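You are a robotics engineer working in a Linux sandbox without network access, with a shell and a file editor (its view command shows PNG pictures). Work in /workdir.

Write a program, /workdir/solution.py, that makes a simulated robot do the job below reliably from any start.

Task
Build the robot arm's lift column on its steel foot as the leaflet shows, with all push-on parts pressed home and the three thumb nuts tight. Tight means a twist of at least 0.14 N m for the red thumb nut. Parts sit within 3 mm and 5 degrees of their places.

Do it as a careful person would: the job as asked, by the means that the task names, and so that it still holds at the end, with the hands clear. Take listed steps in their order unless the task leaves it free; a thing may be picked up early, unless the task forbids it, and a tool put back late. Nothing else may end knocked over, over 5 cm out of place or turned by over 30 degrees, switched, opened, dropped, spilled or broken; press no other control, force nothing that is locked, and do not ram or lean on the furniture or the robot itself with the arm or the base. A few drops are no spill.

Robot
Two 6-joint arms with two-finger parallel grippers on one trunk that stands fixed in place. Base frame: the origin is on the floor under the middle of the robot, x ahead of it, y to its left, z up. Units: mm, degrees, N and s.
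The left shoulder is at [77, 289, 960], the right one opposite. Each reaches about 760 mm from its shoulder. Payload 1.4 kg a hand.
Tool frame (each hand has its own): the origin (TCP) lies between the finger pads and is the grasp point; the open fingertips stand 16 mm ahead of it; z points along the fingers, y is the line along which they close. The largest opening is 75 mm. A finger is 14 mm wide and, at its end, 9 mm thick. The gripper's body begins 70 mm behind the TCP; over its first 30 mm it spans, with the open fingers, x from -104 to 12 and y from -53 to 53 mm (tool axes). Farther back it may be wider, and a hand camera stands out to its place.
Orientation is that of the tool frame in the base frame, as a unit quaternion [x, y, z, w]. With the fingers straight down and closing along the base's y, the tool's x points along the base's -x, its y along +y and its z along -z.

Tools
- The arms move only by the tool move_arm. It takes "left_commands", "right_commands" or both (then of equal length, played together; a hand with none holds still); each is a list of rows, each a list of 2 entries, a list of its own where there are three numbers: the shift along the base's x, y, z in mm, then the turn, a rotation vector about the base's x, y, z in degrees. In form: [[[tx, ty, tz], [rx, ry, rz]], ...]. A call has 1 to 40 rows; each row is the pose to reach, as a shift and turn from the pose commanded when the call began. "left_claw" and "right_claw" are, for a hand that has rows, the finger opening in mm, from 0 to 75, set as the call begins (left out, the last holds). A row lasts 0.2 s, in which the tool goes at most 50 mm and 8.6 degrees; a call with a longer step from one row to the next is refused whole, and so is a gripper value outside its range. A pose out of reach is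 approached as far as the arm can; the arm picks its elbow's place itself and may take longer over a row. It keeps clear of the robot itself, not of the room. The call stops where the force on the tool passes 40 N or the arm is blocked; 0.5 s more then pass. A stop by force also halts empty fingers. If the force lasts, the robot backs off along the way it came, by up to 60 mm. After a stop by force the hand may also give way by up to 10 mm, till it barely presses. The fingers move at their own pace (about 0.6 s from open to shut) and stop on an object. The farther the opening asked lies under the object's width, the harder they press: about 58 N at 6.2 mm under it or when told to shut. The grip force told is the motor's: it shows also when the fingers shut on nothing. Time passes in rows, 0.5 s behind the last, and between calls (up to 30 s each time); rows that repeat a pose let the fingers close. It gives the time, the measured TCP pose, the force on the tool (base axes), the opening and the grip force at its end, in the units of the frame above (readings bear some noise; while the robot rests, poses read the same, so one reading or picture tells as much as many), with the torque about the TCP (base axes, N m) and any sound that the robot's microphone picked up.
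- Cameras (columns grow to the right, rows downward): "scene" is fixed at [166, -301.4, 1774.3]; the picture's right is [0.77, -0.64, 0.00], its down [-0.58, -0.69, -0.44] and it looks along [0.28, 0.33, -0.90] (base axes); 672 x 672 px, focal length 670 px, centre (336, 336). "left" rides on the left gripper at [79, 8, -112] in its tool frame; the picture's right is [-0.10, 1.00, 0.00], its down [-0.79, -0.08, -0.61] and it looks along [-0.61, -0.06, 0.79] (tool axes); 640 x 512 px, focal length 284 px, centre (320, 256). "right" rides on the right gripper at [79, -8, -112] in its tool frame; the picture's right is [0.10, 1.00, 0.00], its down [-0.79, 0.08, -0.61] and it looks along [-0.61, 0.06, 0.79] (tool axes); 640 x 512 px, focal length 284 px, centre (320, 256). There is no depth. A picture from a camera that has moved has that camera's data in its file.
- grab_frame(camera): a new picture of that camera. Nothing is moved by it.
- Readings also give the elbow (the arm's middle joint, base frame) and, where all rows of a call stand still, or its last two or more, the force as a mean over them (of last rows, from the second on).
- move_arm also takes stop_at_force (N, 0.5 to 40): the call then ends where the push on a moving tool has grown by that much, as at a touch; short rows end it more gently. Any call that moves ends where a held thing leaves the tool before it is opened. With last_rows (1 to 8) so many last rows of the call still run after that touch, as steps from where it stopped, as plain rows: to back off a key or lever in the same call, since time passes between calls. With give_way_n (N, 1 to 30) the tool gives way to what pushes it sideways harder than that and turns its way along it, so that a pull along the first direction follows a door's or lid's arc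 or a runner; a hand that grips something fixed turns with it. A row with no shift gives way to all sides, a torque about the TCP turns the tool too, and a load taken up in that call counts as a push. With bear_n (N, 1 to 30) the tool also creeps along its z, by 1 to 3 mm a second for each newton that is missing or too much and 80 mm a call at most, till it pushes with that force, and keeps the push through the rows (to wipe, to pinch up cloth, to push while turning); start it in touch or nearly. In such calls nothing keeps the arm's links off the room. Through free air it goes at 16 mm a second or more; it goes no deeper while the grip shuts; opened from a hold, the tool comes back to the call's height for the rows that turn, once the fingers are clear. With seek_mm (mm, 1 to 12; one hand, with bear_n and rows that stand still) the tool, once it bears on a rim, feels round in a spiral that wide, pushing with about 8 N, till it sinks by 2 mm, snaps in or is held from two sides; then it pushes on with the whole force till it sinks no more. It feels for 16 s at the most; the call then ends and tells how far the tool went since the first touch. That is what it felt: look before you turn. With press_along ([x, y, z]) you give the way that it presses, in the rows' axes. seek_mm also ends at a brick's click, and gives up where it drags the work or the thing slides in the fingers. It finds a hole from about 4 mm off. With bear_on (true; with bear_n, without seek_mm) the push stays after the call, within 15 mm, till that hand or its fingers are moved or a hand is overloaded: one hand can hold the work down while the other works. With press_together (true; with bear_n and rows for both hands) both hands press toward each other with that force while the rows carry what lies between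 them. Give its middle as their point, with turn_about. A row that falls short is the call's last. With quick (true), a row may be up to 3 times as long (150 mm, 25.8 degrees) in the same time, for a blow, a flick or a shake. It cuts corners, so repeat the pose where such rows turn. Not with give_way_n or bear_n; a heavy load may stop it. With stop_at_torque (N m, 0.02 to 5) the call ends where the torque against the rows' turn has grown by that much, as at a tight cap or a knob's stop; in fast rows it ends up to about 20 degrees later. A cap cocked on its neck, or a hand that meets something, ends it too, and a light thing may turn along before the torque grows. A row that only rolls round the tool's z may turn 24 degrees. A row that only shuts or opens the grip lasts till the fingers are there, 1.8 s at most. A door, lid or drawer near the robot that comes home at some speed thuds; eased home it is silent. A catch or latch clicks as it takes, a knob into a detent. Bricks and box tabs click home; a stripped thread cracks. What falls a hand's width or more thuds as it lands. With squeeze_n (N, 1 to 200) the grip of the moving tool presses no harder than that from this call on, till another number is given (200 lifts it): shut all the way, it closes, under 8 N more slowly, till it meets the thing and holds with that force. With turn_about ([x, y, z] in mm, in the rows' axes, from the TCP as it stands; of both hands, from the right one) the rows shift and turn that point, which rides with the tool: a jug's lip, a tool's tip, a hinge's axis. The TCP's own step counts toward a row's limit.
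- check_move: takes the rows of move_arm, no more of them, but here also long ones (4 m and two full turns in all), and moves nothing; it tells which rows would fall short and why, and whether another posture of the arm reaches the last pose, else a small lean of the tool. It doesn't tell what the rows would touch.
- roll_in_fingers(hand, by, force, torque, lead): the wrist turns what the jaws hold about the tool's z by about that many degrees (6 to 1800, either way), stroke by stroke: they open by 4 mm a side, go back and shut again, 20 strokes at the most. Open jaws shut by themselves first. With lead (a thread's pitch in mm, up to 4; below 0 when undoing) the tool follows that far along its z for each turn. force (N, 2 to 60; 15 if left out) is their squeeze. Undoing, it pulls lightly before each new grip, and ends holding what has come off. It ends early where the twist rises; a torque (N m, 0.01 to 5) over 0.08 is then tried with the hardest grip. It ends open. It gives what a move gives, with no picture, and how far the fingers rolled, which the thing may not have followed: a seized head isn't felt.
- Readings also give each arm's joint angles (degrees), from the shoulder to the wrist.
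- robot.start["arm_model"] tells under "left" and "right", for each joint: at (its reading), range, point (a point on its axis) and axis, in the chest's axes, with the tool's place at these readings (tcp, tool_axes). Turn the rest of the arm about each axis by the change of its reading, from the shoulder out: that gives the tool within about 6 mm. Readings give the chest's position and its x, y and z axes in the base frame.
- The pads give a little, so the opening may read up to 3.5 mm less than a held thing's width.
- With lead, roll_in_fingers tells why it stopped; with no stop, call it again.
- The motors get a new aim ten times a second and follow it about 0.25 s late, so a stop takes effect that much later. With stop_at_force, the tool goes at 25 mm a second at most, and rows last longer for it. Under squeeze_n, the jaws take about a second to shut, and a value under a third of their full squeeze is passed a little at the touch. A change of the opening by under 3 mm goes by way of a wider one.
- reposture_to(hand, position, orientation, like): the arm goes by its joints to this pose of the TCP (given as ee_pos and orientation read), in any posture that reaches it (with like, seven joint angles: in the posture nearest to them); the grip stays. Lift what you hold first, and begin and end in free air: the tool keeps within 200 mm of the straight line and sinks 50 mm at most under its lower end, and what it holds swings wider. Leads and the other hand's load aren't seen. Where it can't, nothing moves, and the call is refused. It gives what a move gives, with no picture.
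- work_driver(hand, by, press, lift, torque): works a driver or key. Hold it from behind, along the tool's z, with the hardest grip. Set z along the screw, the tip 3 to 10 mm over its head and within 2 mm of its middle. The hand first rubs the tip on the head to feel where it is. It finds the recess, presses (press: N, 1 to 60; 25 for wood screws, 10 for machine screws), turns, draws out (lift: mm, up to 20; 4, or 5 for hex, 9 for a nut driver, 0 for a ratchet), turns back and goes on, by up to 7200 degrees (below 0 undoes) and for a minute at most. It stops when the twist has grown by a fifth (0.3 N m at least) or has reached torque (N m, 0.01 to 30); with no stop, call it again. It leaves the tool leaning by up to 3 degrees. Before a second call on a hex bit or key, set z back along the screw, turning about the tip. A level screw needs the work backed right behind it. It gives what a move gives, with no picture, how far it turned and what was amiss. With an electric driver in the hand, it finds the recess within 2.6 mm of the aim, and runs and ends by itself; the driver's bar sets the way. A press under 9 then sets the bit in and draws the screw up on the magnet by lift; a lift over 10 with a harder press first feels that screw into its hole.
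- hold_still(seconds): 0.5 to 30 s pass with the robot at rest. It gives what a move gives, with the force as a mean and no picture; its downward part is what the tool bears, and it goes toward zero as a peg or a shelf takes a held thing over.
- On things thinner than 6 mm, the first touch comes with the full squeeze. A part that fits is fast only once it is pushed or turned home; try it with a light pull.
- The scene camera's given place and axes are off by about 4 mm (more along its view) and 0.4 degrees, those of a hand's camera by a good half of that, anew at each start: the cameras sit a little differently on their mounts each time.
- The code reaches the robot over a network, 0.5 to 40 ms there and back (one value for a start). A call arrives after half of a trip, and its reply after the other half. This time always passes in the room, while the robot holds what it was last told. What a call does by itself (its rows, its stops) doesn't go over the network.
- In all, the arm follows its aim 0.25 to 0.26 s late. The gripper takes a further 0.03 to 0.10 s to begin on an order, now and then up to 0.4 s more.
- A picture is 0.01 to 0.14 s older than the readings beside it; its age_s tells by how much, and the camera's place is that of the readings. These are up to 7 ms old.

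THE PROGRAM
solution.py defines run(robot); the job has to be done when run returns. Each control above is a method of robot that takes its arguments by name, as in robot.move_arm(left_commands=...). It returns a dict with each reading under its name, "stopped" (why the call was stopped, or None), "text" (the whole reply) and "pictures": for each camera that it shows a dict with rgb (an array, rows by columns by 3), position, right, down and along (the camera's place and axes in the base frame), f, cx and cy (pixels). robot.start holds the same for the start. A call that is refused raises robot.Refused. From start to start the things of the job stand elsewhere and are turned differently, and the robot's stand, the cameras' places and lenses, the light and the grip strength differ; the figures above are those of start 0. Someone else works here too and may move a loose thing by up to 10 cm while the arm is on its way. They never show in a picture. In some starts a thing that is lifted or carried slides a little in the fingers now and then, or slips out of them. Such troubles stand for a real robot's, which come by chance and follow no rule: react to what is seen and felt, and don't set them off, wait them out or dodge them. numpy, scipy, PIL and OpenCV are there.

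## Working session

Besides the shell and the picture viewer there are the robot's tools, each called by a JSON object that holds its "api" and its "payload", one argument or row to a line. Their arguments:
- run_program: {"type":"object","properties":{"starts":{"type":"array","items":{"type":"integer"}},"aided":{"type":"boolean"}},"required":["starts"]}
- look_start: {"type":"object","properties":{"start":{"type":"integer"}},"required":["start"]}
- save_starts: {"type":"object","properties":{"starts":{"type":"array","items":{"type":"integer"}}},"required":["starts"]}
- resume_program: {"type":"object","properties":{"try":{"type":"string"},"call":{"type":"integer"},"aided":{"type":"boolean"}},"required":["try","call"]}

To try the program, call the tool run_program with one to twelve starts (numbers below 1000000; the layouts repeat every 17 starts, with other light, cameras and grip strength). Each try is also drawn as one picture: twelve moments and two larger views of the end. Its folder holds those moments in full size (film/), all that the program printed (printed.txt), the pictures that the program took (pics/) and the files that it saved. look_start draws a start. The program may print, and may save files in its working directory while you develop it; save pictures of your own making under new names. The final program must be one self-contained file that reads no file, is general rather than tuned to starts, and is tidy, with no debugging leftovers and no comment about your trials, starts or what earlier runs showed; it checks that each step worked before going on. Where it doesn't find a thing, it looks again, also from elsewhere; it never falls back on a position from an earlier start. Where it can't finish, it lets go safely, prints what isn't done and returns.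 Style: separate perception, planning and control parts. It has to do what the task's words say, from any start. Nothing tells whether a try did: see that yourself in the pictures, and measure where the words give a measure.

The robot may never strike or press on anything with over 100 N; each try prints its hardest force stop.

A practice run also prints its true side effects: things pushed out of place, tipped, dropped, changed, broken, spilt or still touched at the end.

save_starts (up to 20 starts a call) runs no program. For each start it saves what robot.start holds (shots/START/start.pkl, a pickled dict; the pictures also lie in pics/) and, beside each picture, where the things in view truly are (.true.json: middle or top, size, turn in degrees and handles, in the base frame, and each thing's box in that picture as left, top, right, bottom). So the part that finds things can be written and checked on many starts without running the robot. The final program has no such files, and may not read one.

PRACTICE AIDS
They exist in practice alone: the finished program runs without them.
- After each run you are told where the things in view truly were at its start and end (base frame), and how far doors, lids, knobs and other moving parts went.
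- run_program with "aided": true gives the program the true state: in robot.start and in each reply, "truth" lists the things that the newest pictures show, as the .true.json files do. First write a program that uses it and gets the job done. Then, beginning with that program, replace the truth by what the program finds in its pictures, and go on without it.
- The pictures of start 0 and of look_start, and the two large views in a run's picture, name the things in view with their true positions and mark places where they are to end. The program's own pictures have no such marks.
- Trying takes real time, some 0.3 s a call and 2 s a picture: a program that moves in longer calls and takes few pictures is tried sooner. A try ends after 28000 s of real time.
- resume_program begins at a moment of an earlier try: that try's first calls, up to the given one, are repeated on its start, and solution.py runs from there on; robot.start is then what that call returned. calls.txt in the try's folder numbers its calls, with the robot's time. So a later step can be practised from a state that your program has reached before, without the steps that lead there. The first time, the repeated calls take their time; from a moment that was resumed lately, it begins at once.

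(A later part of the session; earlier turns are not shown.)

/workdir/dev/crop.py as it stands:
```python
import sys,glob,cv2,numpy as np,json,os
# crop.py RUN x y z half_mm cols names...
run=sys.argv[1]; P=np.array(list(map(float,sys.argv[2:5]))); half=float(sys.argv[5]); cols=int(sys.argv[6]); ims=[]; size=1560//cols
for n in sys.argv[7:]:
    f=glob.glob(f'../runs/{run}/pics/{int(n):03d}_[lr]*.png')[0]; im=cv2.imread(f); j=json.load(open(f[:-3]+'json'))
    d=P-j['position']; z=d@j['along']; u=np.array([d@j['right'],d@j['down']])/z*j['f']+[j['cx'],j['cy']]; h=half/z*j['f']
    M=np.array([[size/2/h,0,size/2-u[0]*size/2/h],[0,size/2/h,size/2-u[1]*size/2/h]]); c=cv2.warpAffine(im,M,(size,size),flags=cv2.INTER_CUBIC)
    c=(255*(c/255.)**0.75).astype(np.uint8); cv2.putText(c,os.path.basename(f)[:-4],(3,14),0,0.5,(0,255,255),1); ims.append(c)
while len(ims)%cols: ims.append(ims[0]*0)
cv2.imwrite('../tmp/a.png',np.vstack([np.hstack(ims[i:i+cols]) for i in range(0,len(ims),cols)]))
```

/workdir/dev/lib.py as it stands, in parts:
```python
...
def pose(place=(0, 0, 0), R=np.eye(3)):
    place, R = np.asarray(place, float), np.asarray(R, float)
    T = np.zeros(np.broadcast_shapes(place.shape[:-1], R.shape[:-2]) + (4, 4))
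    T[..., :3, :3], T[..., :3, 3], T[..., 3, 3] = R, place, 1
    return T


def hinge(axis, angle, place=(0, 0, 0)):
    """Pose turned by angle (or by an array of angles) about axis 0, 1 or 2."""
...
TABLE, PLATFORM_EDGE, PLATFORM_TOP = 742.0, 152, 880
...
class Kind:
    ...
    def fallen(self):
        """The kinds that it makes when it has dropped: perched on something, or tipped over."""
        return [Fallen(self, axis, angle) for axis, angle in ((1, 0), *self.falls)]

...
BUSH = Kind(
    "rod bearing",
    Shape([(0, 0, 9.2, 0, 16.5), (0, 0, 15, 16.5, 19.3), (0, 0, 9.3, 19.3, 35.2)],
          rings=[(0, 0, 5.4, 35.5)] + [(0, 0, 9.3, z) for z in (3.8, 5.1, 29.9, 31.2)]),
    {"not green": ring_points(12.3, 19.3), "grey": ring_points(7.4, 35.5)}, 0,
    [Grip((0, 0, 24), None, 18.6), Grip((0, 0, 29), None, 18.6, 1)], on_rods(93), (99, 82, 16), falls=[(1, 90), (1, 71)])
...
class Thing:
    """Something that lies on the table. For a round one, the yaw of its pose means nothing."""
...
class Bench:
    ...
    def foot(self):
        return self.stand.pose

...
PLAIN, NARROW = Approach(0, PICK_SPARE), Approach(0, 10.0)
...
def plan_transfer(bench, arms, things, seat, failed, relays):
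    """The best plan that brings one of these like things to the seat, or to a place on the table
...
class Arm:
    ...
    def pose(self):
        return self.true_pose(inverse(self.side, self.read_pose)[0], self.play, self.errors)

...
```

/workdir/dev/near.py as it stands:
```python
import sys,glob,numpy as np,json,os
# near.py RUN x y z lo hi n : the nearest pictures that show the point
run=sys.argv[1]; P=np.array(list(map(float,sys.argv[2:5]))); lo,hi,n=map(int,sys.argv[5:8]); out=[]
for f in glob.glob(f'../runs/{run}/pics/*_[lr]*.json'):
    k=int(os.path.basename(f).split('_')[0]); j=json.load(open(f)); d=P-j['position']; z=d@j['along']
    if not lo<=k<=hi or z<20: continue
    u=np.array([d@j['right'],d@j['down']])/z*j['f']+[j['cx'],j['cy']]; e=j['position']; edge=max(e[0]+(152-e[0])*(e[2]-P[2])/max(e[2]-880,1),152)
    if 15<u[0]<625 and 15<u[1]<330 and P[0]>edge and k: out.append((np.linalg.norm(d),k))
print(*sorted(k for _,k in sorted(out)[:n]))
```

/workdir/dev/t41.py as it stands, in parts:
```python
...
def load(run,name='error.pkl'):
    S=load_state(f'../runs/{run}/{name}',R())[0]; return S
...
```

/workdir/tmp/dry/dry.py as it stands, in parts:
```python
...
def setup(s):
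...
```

View /workdir/tmp/a.png

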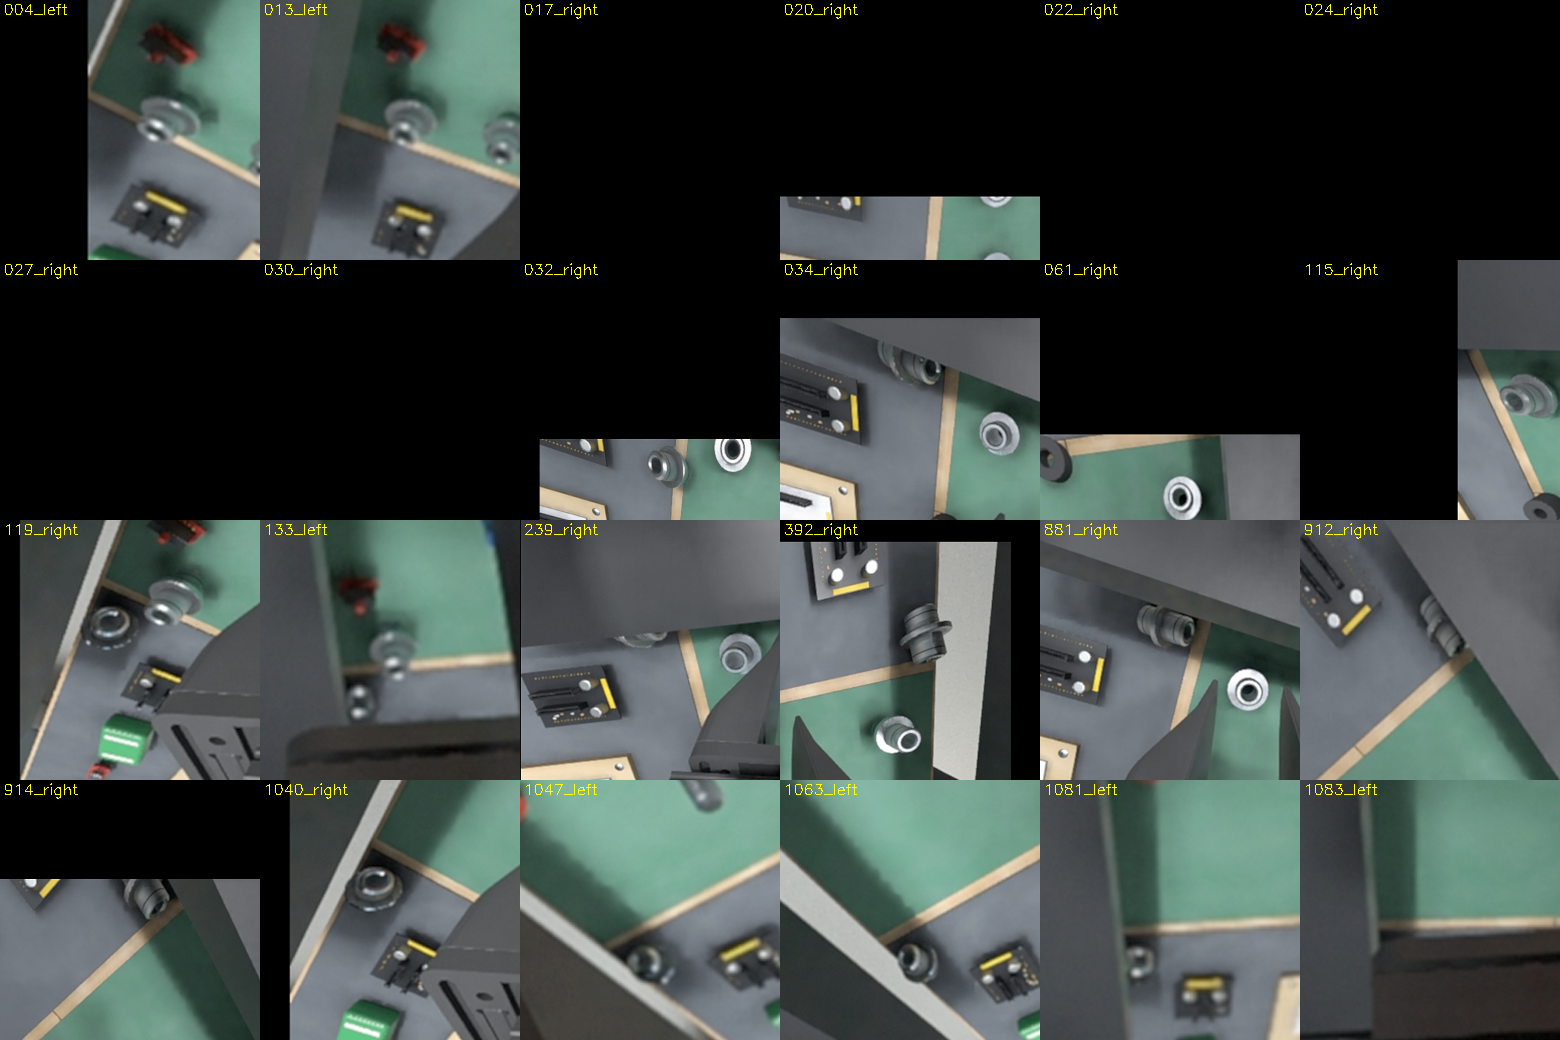

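```bash
cd /workdir/runs; for n in 020 022 024 027 030 032 034 037; do python -c "
import json;j=json.load(open('038_start139/pics/${n}_right.json'));print($n,j['position'],j['along'])"; done; cd 038_start143; ls pics/*.png | xargs -n1 basename | sed 's/.png//;s/_left/l/;s/_right/r/' | tr ' ' '\n' | tail -75 | tr '\n' ' '; cd ../../dev; python near.py 038_start143 570 -250 755 480 700 40; python crop.py 038_start143 570 -250 755 70 6 $(python near.py 038_start143 570 -250 755 480 700 24)
```

```text
405l 409r 411r 418r 419l 422r 423l 425r 426l 439r 440l 441l 446r 448r 454r 455l 458r 459l 471r 472l 473l 477r 479r 486r 488r 491r 493r 495r 498l 502r 504r 511r 513r 515r 518r 520r 522r 524r 526r 528r 530r 532r 534r 536r 538r 540r 542r 544r 546r 548r 550r 553l 555l 557l 560l 562l 564l 566l 568l 570l 572l 574l 576l 578l 580l 582l 584l 586l 588l 590l 592l 594l 596l 598l 600l 486 488 493 495 498 502 504 511 513 518 520 526 532 548 550 553 555 557 562 564 566 570 572 574  File "<string>", line 2
    import json;j=json.load(open('038_start139/pics/020_right.json'));print(020,j['position'],j['along'])
                                                                            ^
SyntaxError: leading zeros in decimal integer literals are not permitted; use an 0o prefix for octal integers
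  File "<string>", line 2
    import json;j=json.load(open('038_start139/pics/022_right.json'));print(022,j['position'],j['along'])
                                                                            ^
SyntaxError: leading zeros in decimal integer literals are not permitted; use an 0o prefix for octal integers
  File "<string>", line 2
    import json;j=json.load(open('038_start139/pics/024_right.json'));print(024,j['position'],j['along'])
                                                                            ^
SyntaxError: leading zeros in decimal integer literals are not permitted; use an 0o prefix for octal integers
  File "<string>", line 2
    import json;j=json.load(open('038_start139/pics/027_right.json'));print(027,j['position'],j['along'])
                                                                            ^
SyntaxError: leading zeros in decimal integer literals are not permitted; use an 0o prefix for octal integers
  File "<string>", line 2
    import json;j=json.load(open('038_start139/pics/030_right.json'));print(030,j['position'],j['along'])
                                                                            ^
SyntaxError: leading zeros in decimal integer literals are not permitted; use an 0o prefix for octal integers
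  File "<string>", line 2
    import json;j=json.load(open('038_start139/pics/032_right.json'));print(032,j['position'],j['along'])
                                                                            ^
SyntaxError: leading zeros in decimal integer literals are not permitted; use an 0o prefix for octal integers
  File "<string>", line 2
    import json;j=json.load(open('038_start139/pics/034_right.json'));print(034,j['position'],j['along'])
                                                                            ^
SyntaxError: leading zeros in decimal integer literals are not permitted; use an 0o prefix for octal integers
  File "<string>", line 2
    import json;j=json.load(open('038_start139/pics/037_right.json'));print(037,j['position'],j['along'])
                                                                            ^
SyntaxError: leading zeros in decimal integer literals are not permitted; use an 0o prefix for octal integers
```

View /workdir/tmp/a.png

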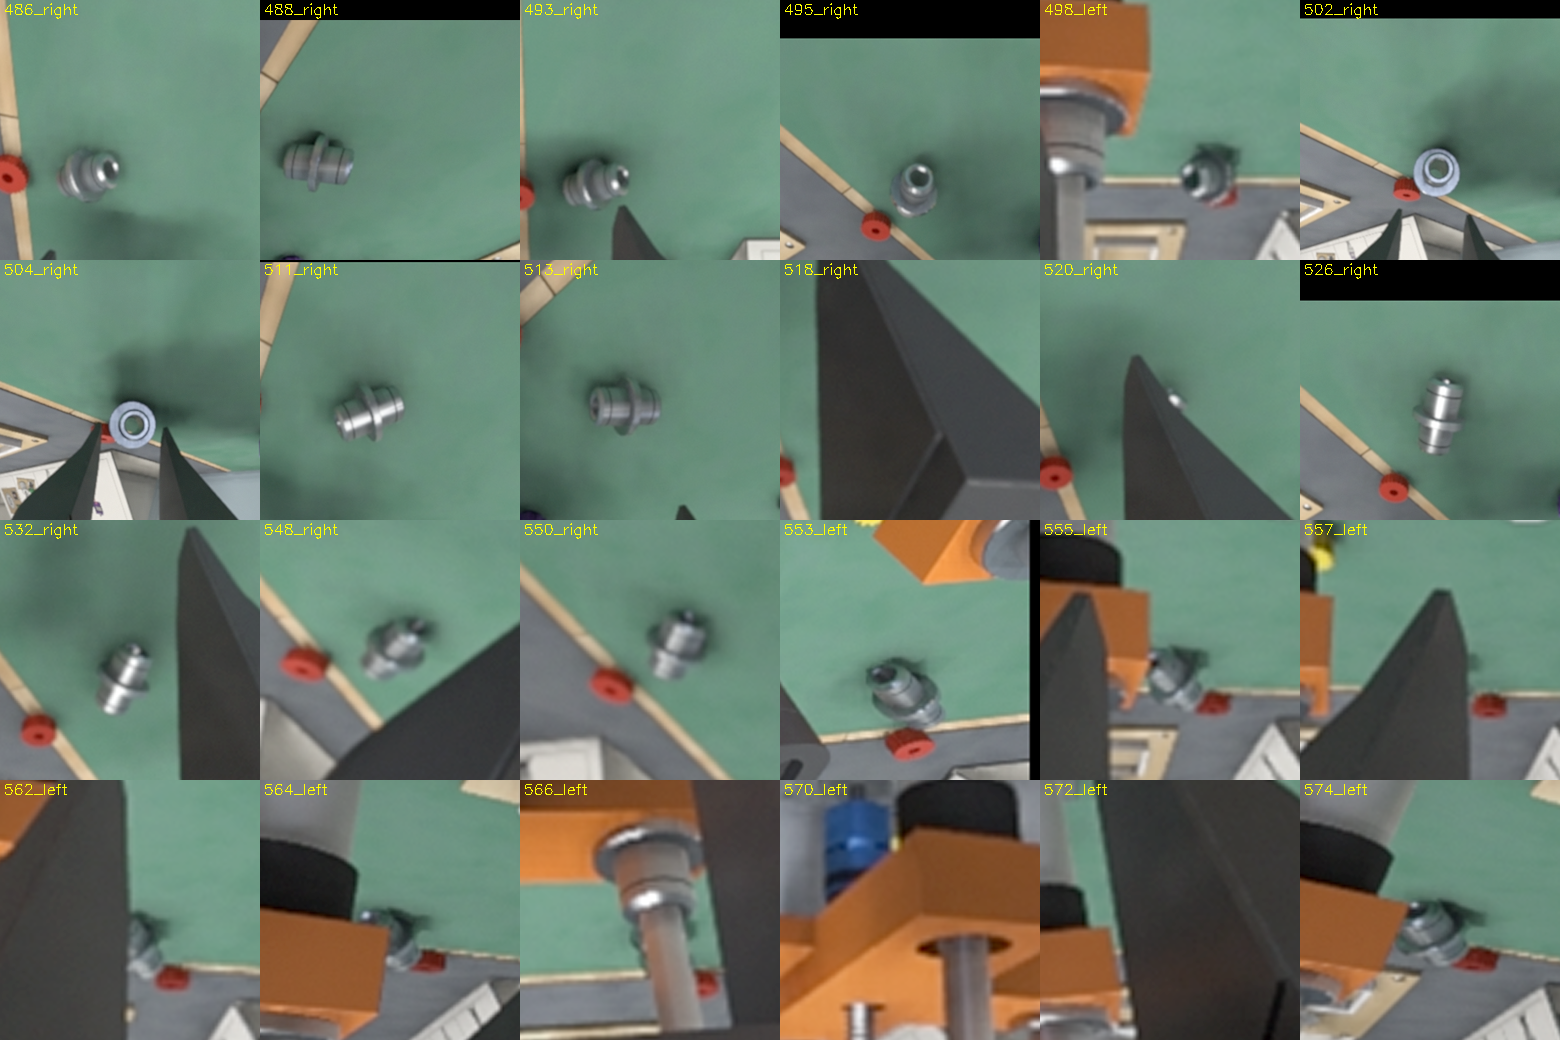

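```bash
cd /workdir/runs; for n in 020 022 024 027 030 032 034 037; do python -c "
import json;j=json.load(open('038_start139/pics/${n}_right.json'));print('$n',j['position'],j['along'])"; done; sed -n 14,40p 038_start139/calls.txt | awk '{printf "%s:%s%s ", $1,$2,substr($4,1,1)}'; echo;  sed -n 432,500p 038_start143/calls.txt | awk '{printf "%s:%s%s ", $1,$2,substr($4,1,1)}'
```

```text
020 [149.5, -296.9, 1095.8] [0.785, 0.0907, -0.6127]
022 [356.8, -280.7, 1055.0] [0.8853, 0.1228, -0.4486]
024 [357.0, -63.6, 1057.8] [0.8808, 0.1594, -0.446]
027 [225.1, -74.4, 1095.5] [0.4151, 0.6722, -0.613]
030 [269.4, -322.5, 946.1] [0.6415, -0.011, -0.7671]
032 [195.6, -270.2, 947.1] [0.6132, 0.2002, -0.7642]
034 [157.6, -231.4, 980.9] [0.4671, 0.1878, -0.864]
037 [347.8, -218.9, 934.0] [0.7361, 0.2885, -0.6123]
14:23.1g 15:25.4m 16:25.4g 17:27.9m 18:27.9g 19:30.3m 20:30.3g 21:32.8m 22:32.8g 23:65.0m 24:65.1g 25:66.6m 26:66.6g 27:68.1m 28:68.1g 29:70.5m 30:70.5g 31:74.5m 32:78.4m 33:78.4g 34:80.0m 35:80.1g 36:82.2m 37:82.3g 38:96.3m 39:100.4m 40:100.5g 
432:745.5g 433:746.7g 434:752.8m 435:754.5m 436:758.4m 437:758.4g 438:760.3m 439:760.3g 440:761.6m 441:762.5m 442:763.8m 443:765.1m 444:766.2m 445:769.1m 446:769.1g 447:782.6m 448:782.7g 449:785.0m 450:785.1g 451:797.0m 452:797.0g 453:799.0m 454:799.0g 455:803.6m 456:808.1m 457:808.1g 458:821.9m 459:826.4m 460:826.4g 461:828.5m 462:828.5g 463:829.8m 464:830.7m 465:832.1m 466:833.6m 467:835.3m 468:838.3m 469:838.3g 470:849.9m 471:849.9g 472:851.9m 473:851.9g 474:871.0m 475:871.0g 476:872.7m 477:872.7g 478:875.2m 479:875.2g 480:876.4m 481:876.4g 482:878.5m 483:878.5g 484:880.8m 485:880.8g 486:881.9m 487:881.9g 488:884.5m 489:884.5g 490:886.9m 491:886.9g 492:888.5m 493:888.5g 494:889.5m 495:889.5g 496:891.1m 497:891.1g 498:892.2m 499:892.2g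 500:893.2m 
```

```bash
cd /workdir/dev; ls ../shots; ls ../runs/*/state10.pkl; cat > t77.py <<'E'
from t75 import *
lib.log=lambda *a,**k:None
import glob
def bench_for(layout,n):
    for f in sorted(glob.glob(f'../runs/03*/state{n}.pkl'))[::-1]:
        if int(f.split('start')[1].split('/')[0])%17==layout: return setup(f[8:])
if __name__=='__main__':
    R,H,F=bench_for(7,10); b=H.bench; print(b.foot[:3,3],b.mat,b.fixtures[0][1][:3,3],[(t.kind.name[:8],t.pose[:2,3].round().tolist()) for t in b.loose])
    b.loose=[t for t in b.loose if t.kind is not BUSH]
    for way in BUSH.fallen[1:]:
        out=[]
        for yaw in range(0,360,20):
            t=Thing(way,hinge(2,yaw,(573,-256,TABLE))); b.loose.append(t)
            p,th,d=plan_transfer(b,H.arms,[t],b.foot@pose(BUSH.seats[2]),[],0); b.loose.remove(t)
            out.append(f'{yaw}:'+(f'{p.merit:.0f}/{p.tilt}{"" if d else "R"}{"" if p.approach==PLAIN else "s"}' if th else '--'))
        print(way.name,*out,flush=True)
E
time python t77.py
```

```text
0
1
10
11
12
13
14
15
16
2
3
4
5
6
7
8
9
../runs/016_start0/state10.pkl
../runs/022_start1/state10.pkl
../runs/026_start61/state10.pkl
../runs/028_start68/state10.pkl
../runs/028_start69/state10.pkl
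../runs/028_start70/state10.pkl
../runs/028_start72/state10.pkl
../runs/028_start73/state10.pkl
../runs/028_start79/state10.pkl
../runs/030_start74/state10.pkl
../runs/030_start78/state10.pkl
../runs/030_start79/state10.pkl
../runs/030_start80/state10.pkl
../runs/030_start81/state10.pkl
../runs/031_start82/state10.pkl
../runs/031_start84/state10.pkl
../runs/031_start88/state10.pkl
../runs/033_start109/state10.pkl
../runs/033_start110/state10.pkl
../runs/033_start91/state10.pkl
../runs/033_start94/state10.pkl
../runs/033_start95/state10.pkl
../runs/033_start98/state10.pkl
../runs/036_start100/state10.pkl
../runs/036_start115/state10.pkl
[451.44  20.55 742.  ] [[ 290. -314.]
 [ 832.  332.]] [642.66  50.03 742.  ] [('rod bear', [558.0, -248.0]), ('servo', [442.0, -123.0]), ('pinion', [503.0, -113.0]), ('top plat', [573.0, 279.0]), ('ball bea', [427.0, -241.0]), ('thumb nu', [586.0, 28.0]), ('thumb nu', [593.0, -322.0]), ('thumb nu', [520.0, 147.0]), ('hand whe', [679.0, -214.0])]
fallen rod bearing 1 90 0:96/16R 20:96/16R 40:96/16R 60:95/16R 80:96/0R 100:95/0R 120:101/-30 140:97/51 160:100/51 180:99/51 200:100/51 220:96/16R 240:96/16R 260:96/0R 280:95/0R 300:95/0R 320:96/16R 340:96/16R
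fallen rod bearing 1 71 0:99/16R 20:99/16R 40:99/16R 60:99/16R 80:99/0R 100:103/-15 120:104/-15 140:103/39 160:104/39 180:104/39 200:104/39 220:104/39 240:103/39 260:103/-15 280:98/0R 300:98/0R 320:99/16R 340:99/16R
real	1m18.895s
user	1m15.988s
sys	0m2.903s
```

```bash
cd /workdir; ls; wc -l src/*; cat src/80_survey.py
```

```text
dev
pics
runs
shots
solution.py
src
start0
tmp
    17 src/00_head.py
   224 src/10_geometry.py
   136 src/20_robot.py
   193 src/30_kit.py
   199 src/40_view.py
   296 src/43_find.py
    43 src/48_bench.py
    72 src/49_sight.py
   155 src/50_terrain.py
   233 src/55_grasps.py
    59 src/58_vantage.py
   218 src/70_arm.py
    86 src/75_hands.py
   160 src/80_survey.py
   341 src/85_insertion.py
   139 src/88_fitter.py
    21 src/90_job.py
  2592 total
# ======================================================================================
# Control: looking round
# ======================================================================================

OVERVIEW = [(400, 60), (330, 290), (600, 260), (600, 40), (330, -70)]
FOOT_VIEWS = [(45, 45, 280, 12, -15), (20, 25, 260, 12, 10), (-20, 25, 260, 5, -10), (-45, 45, 280, 12, 15), (80, 55, 290, 0, 0)]


class Scout:
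    """Finds out where things are, and keeps the arms calibrated by them."""

    def __init__(self, hands):
        self.hands, self.bench, self.views = hands, hands.bench, []

    def look_from(self, arm, T):
        self.hands.park(self.hands.partner(arm))
        self.hands.travel(arm, T, OPEN)
        return arm.look()

    def look_at(self, target, swing=0, nearest=190, arms=None):
        """A view of target by the nearer empty hand that can give one, or None."""
        for arm in arms or sorted(self.hands.arms, key=lambda arm: -arm.side * target[1]):
            T = overlook(self.bench.terrain(), arm, np.array(target), nearest, swing)
            if T is not None and not arm.load:
                with suppress(Trouble):
                    return self.look_from(arm, T)
        return None

    def note(self, view, angle=3, reach=9, without=None):
        """Takes the sightings of the foot and of the known things from a view, and calibrates anew."""
        bench = self.bench
        result = match_foot(view, bench.foot, angle, bench.built)
        if result.quality > 0.5 and result.edges > 250:
            sight(view, bench.stand, result.pose)
        for thing in bench.loose:
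            others = bench.blockers(thing)
            if thing is not without and view.coarseness(thing.pose) < 1.6 and showing([view], thing.kind, thing.pose, others):
                result = locate(view, thing.kind, thing.pose, reach, 4, others)
                if result.quality > 0.62:
                    sight(view, thing, result.pose)
        self.views.append(view)

    def calibrate(self):
        calibrate(self.hands.arms, self.views)

    def find_foot(self):
        """Takes an overview from high up, and looks on till two views agree on where the foot stands."""
        views, spotted = [], []
        for swing in (0, 35, -35):
            fresh = [self.look_at((x, y * arm.side, TABLE), swing, arms=[arm]) for arm in self.hands.arms for x, y in OVERVIEW]
            views += filter(None, fresh)
            mat = find_mat(views)
            for T in (T for T in (spot_foot(view, mat) for view in filter(None, fresh)) if T is not None):
                log("spotted", T[:2, 3], yaw_of(T))  #dev
                if any(np.linalg.norm(gap(T, other) * [1, 1, 0, 0, 0, 3]) < 70 for other in spotted):
                    self.bench.stand, self.bench.built = Thing(STAND, T), alone(FOOT)
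                    return views
                spotted.append(T)
        raise Trouble("the foot can't be found")

    def survey(self):
        bench = self.bench
        overview = self.find_foot()
        for view in overview:
            self.note(view, 8)
        self.calibrate()
        self.map_surroundings(overview)
        wanted = {kind: len(kind.seats) for kind in ORDER}
        doubtful = self.adopt(detect(overview, wanted, bench.bodies(), bench.mat), SURE)
        self.keep_clear(doubtful, wanted)
        views = list(overview)
        for arm in self.hands.arms[::-1]:
            terrain, bearing = bench.terrain(), bearing_from(arm, bench.foot[:3, 3])
            for swing, *more in FOOT_VIEWS:
                T = viewpoint(arm, bench.foot[:3, 3] + [0, 0, 90], bearing + swing, *more)
                q, slack = arm.solve(T)
                if slack > 4 and arm_room(terrain, arm.side, q, OPEN)[0] > ROOMY:
                    with suppress(Trouble):
                        views.append(self.look_from(arm, T))
                        self.note(views[-1], 4, 14)
            self.calibrate()
        self.map_surroundings(overview)
        self.gather(wanted, views, doubtful)
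        bench.fixtures += [(CUP, raised(thing.pose, -SPINDLE.rest)) for thing in bench.loose if thing.kind is SPINDLE]

    def follow_foot(self):
        """Makes sure where the foot stands, for work on the column may shift it."""
        bench, steps = self.bench, []
        for look in [arm.look for arm in self.hands.arms] + [lambda: self.look_at(bench.foot[:3, 3])]:
            view = look()
            result = view and refit_foot(view, bench)
            if result: log("foot", result.quality, result.edges, gap(bench.foot, result.pose), truth_foot(view.arm.robot))  #dev
            if result and result.quality > 0.45 and result.edges > 250:
                steps.append(gap(bench.foot, result.pose) * [1, 1, 0, 0, 0, 1])
                if np.linalg.norm(steps[-1] * [1, 1, 0, 0, 0, 2]) < 3.5:
                    return
            if len(steps) == 2:
                break
        if steps:
            bench.stand = Thing(STAND, nudge(bench.foot, np.mean(steps, 0)))
            log("FOOT MOVED", np.mean(steps, 0))  #dev

    def map_surroundings(self, views):
        self.bench.mat, leaflet = find_mat(views), find_leaflet(views)
        self.beyond = surroundings(self.bench.mat, leaflet)
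        self.bench.fixtures, self.bench.unseen = [(LEAFLET, leaflet)], [self.beyond]

    def missing(self, wanted):
        counts = {kind: count - sum(thing.kind.part is kind for thing in self.bench.loose) for kind, count in wanted.items()}
        return {kind: count for kind, count in counts.items() if count > 0}

    def adopt(self, things, least):
        """Takes the things of at least this quality as known, and returns the others."""
        for thing in (thing for thing in things if thing.quality >= least):
            self.bench.loose.append(thing)
            for view, T in thing.seen:
                sight(view, thing, T)
        self.calibrate()
        return [thing for thing in things if thing.quality < least]

    def keep_clear(self, doubtful, wanted):
        """Makes the arms keep clear of whatever may be one of the things that aren't known yet."""
        missing, table = self.missing(wanted), pose((0, 0, TABLE))
        self.bench.unseen = [self.beyond] + [(thing.kind.shape, thing.pose) for thing in doubtful]
        self.bench.unseen += [(LOW_THINGS, table)] * bool(missing)
        if SPINDLE in missing and not any(thing.kind is SPINDLE for thing in doubtful):
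            self.bench.unseen.append((LOW_THINGS, raised(table, 90)))

    def gather(self, wanted, views, doubtful=(), hints=(), dropped=False):
        """Looks on, from near and from several sides, till so many loose things of each kind are known.
        hints are the places where things were lost; what has dropped may lie in any way."""
        bench = self.bench
        for attempt, (swing, least) in enumerate(((0, 0.72), (45, 0.62), (-45, 0.55), (0, LIKELY if hints else 0.5))):
            missing = self.missing(wanted)
            if not missing:
                break
            self.keep_clear(doubtful, wanted)
            targets = [*hints, *(thing.pose for thing in doubtful)]
            allowed = open_ground(bench.bodies() + [(thing.kind.shape, thing.pose) for thing in doubtful], bench.mat)
            for kind, count in missing.items():
                if views and sum(thing.kind.part is kind and thing.quality > 0.58 for thing in doubtful) < count:
                    targets += colour_peaks(views, kind, count + 1, allowed)
            if attempt > bool(hints) + any(thing.quality > 0.55 for thing in doubtful if hints):
                targets += bench.blind_spots(views, 1.5 if attempt == 1 + bool(hints) else 1.0)
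            fresh = []
            for T in sorted(targets, key=lambda T: T[1, 3]):
                if not any(view.coarseness(T) < 0.95 for view in showing(fresh, BUSH, T, bench.blockers())):
                    fresh += filter(None, [self.look_at(T[:3, 3], swing)])
            for view in fresh:
                self.note(view, 3, 12)
            self.calibrate()
            views += fresh
            if dropped or (hints and attempt > 1):
                finds = detect_fallen(views, *missing, hints, bench.bodies(), bench.mat)
                doubtful = self.adopt(finds, least if attempt else 1)
            else:
                doubtful = self.adopt(detect(views, missing, bench.bodies(), bench.mat), min(least, 0.58) if hints else least)
        self.bench.unseen = [self.beyond]
        for view in views:
            view.fade()
```

```bash
cd /workdir; cat src/88_fitter.py src/90_job.py
```

```text
# ======================================================================================
# Control: fetching parts
# ======================================================================================

class Fitter:
    """Takes parts from the table and brings them to the column."""

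    def __init__(self, hands, scout):
        self.hands, self.scout, self.bench = hands, scout, hands.bench
        self.last_seen, self.dropped = [], False

    def lose(self, thing, reason):
        self.bench.loose.remove(thing)
        self.last_seen.append(thing.pose)
        self.dropped |= thing.kind is not thing.kind.part
        raise Trouble(reason)

    def note_drop(self, place):
        self.last_seen.append(pose((*place[:2], TABLE)))
        self.dropped = True

    def look_closely(self, arm, thing, part, reach):
        """The fit of a thing that is expected at the pose part. What the platform hides is taken on trust."""
        view = arm.look()
        if PLATFORM.hides(view.camera[:3, 3], apply(part, thing.kind.shape.points)).mean() > 0.6:
            return Fit(part, LIKELY, 0, None)
        found = relocate(view, thing.kind, part, reach, self.bench.blockers(thing))
        log("pick fit", found.quality, gap(part, found.pose)); keep("pick", [view], [(thing.kind.name, found.pose)])  #dev
        return found

    def pick(self, plan, thing):
        arm, bench = plan.arm, self.bench
        self.hands.park(self.hands.partner(arm))
        expected, hold = thing.pose @ hinge(2, plan.pick_turn), slanted(plan.hold, plan.approach.slant)
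        planned = reach_for(expected, hold)
        self.hands.travel(arm, raised(planned, LIFT), pick_opening(plan.grip, plan.approach))
        found = self.look_closely(arm, thing, expected, 7.5)
        if found.quality < 0.4:
            self.lose(thing, "it isn't where it was")
        lying = Thing(thing.kind, raised(found.pose, expected[2, 3] - found.pose[2, 3]))
        T = reach_for(found.pose, hold)
        if np.linalg.norm(gap(planned, T)) > 6:
            q, slack = arm.solve(raised(T, np.array([0, 15, LIFT])))
            if slack.min() < 0 or arm_room(bench.terrain(thing), arm.side, q, arm.opening, at_work=True).min() < 0:
                bench.loose[bench.loose.index(thing)] = lying
                raise Trouble("it has been moved")
        if arm.run(raised(T, np.array([LIFT * 0.7, 4])), 10, stop_at_force=12) and arm.pose[2, 3] > T[2, 3] + 7:
            tell(arm, "TOUCH", T)  #dev
            arm.slide(raised(T, LIFT))
            self.lose(thing, "something is in the way")
        arm.trim()
        closer = self.look_closely(arm, thing, found.pose, 3)
        part = closer.pose if closer.quality > max(0.5, found.quality - 0.15) else found.pose
        T = reach_for(part, hold)
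        arm.slide(T, 4)
        place = squared_up(inv(arm.pose) @ part, inv(plan.hold), plan.grip.point)
        log("hold", gap(inv(plan.hold), place))  #dev
        if not arm.take_hold(Load(lying, plan.grip, place, place)):
            arm.let_go(pick_opening(plan.grip, plan.approach))
            arm.slide(raised(T, LIFT))
            self.lose(thing, "the fingers have missed it")
        bench.loose.remove(thing)
        arm.slide(raised(T, LIFT))

    def set_down(self, arm, spot):
        """Puts the held part on the table. What isn't set down flat has to be looked for anew."""
        load, T = arm.load, spot @ inv(arm.load.place)
        kind = load.thing.kind
        self.hands.travel(arm, raised(T, LIFT))
        arm.slide(raised(T, 6))
        arm.run(line(arm.pose, raised(T, -3)), 2.5, stop_at_force=8)
        tell(arm, "set down", T)  #dev
        part = arm.pose @ load.place
        if kind is kind.part and lean_of(spot) < 5:
            self.bench.loose.append(Thing(kind, upright(part, TABLE + kind.rest)))
        else:
            self.note_drop(part[:3, 3])
        arm.let_go(pick_opening(load.grip))
        arm.slide(raised(T, LIFT))

    def put_back(self):
        for arm in self.hands.arms:
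            if arm.load:
                self.hands.park(self.hands.partner(arm))
                spot = plan_return(self.bench, arm)
                if spot is None:
                    raise Trouble("there is no place to put it down")
                self.set_down(arm, spot)

    def stock(self, kind, count):
        """The loose parts of a kind, or a fallen one if none stands. If fewer than count are known, the others are looked for."""
        self.scout.gather({kind: count}, [], hints=self.last_seen, dropped=self.dropped)
        if not self.scout.missing({kind: count}):
            self.last_seen, self.dropped = [], False
        things = [thing for thing in self.bench.loose if thing.kind.part is kind]
        if not things:
            raise Failure("it can't be found")
        return [thing for thing in things if thing.kind is kind] or things[:1]

    def put_on(self, plan, kind):
        load = plan.arm.load
        attitude = load.thing.kind.attitude
        load.thing.kind, load.gripped, load.place = kind, load.gripped @ attitude, load.place @ attitude
        try:
            JOINTS[kind.joint](self.hands, plan).run()
            self.bench.built.append((kind.shape, inv(self.bench.foot) @ plan.goal))
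        finally:
            self.scout.follow_foot()

    def fit_part(self, kind, seat):
        bench, arms, failed, relays, troubles = self.bench, self.hands.arms, [], 0, []
        for _ in range(14):
            if sum(isinstance(trouble, Misfit) for trouble in troubles) == 3:
                break
            plan = None
            try:
                self.put_back()
                things = self.stock(kind, len(kind.seats) - kind.seats.index(seat))
                plan, thing, direct = plan_transfer(bench, arms, things, bench.foot @ pose(seat), failed, relays)
                relays += not direct
                if not thing:
                    (plan, thing), direct = plan_clearing(bench, arms, things[0], failed), False
                if not thing:
                    raise Failure("it is out of reach")
                log("plan", direct, plan.arm.name, "merit", plan.merit, "tilt", plan.tilt, "grip", plan.grip.point, plan.grip.width, "drop", plan.drop, "stroke", plan.stroke, "slant", (plan.approach != PLAIN) * tuple(plan.approach), "t", plan.arm.robot.clock, thing.kind.name)  #dev
                self.pick(plan, thing)
                if not direct:
                    self.set_down(plan.arm, plan.goal)
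                elif plan.goal is not None:
                    return self.put_on(plan, kind)
            except Trouble as trouble:
                log("TROUBLE", repr(trouble), where(trouble))  #dev
                print(f"Trouble with the {kind.name}: {trouble}.")
                troubles.append(trouble)
                if isinstance(trouble, Slipped):
                    self.note_drop(trouble.place)
                elif plan:
                    failed.append(plan)
        raise Failure(f"it failed time and again: {troubles[-1] if troubles else 'no hold would do'}")
# ======================================================================================
# The job
# ======================================================================================

def run(robot):
    hands = Hands([Arm(robot, name) for name in SIDES], Bench())
    scout = Scout(hands)
    fitter, steps = Fitter(hands, scout), [(kind, seat) for kind in ORDER for seat in kind.seats]
    try:
        scout.survey()
        while steps:
            fitter.fit_part(*steps[0])
            steps.pop(0)
    except (Trouble, Failure) as reason:
        print(f"Stopped at the {steps[0][0].name}: {reason}.")
    with suppress(Trouble):
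        fitter.put_back()
    for arm in hands.arms:
        with suppress(Trouble):
            hands.park(arm)
    print("Not fitted: " + ", ".join(kind.name for kind, _ in steps) + "." if steps else "The lift column is built.")
```

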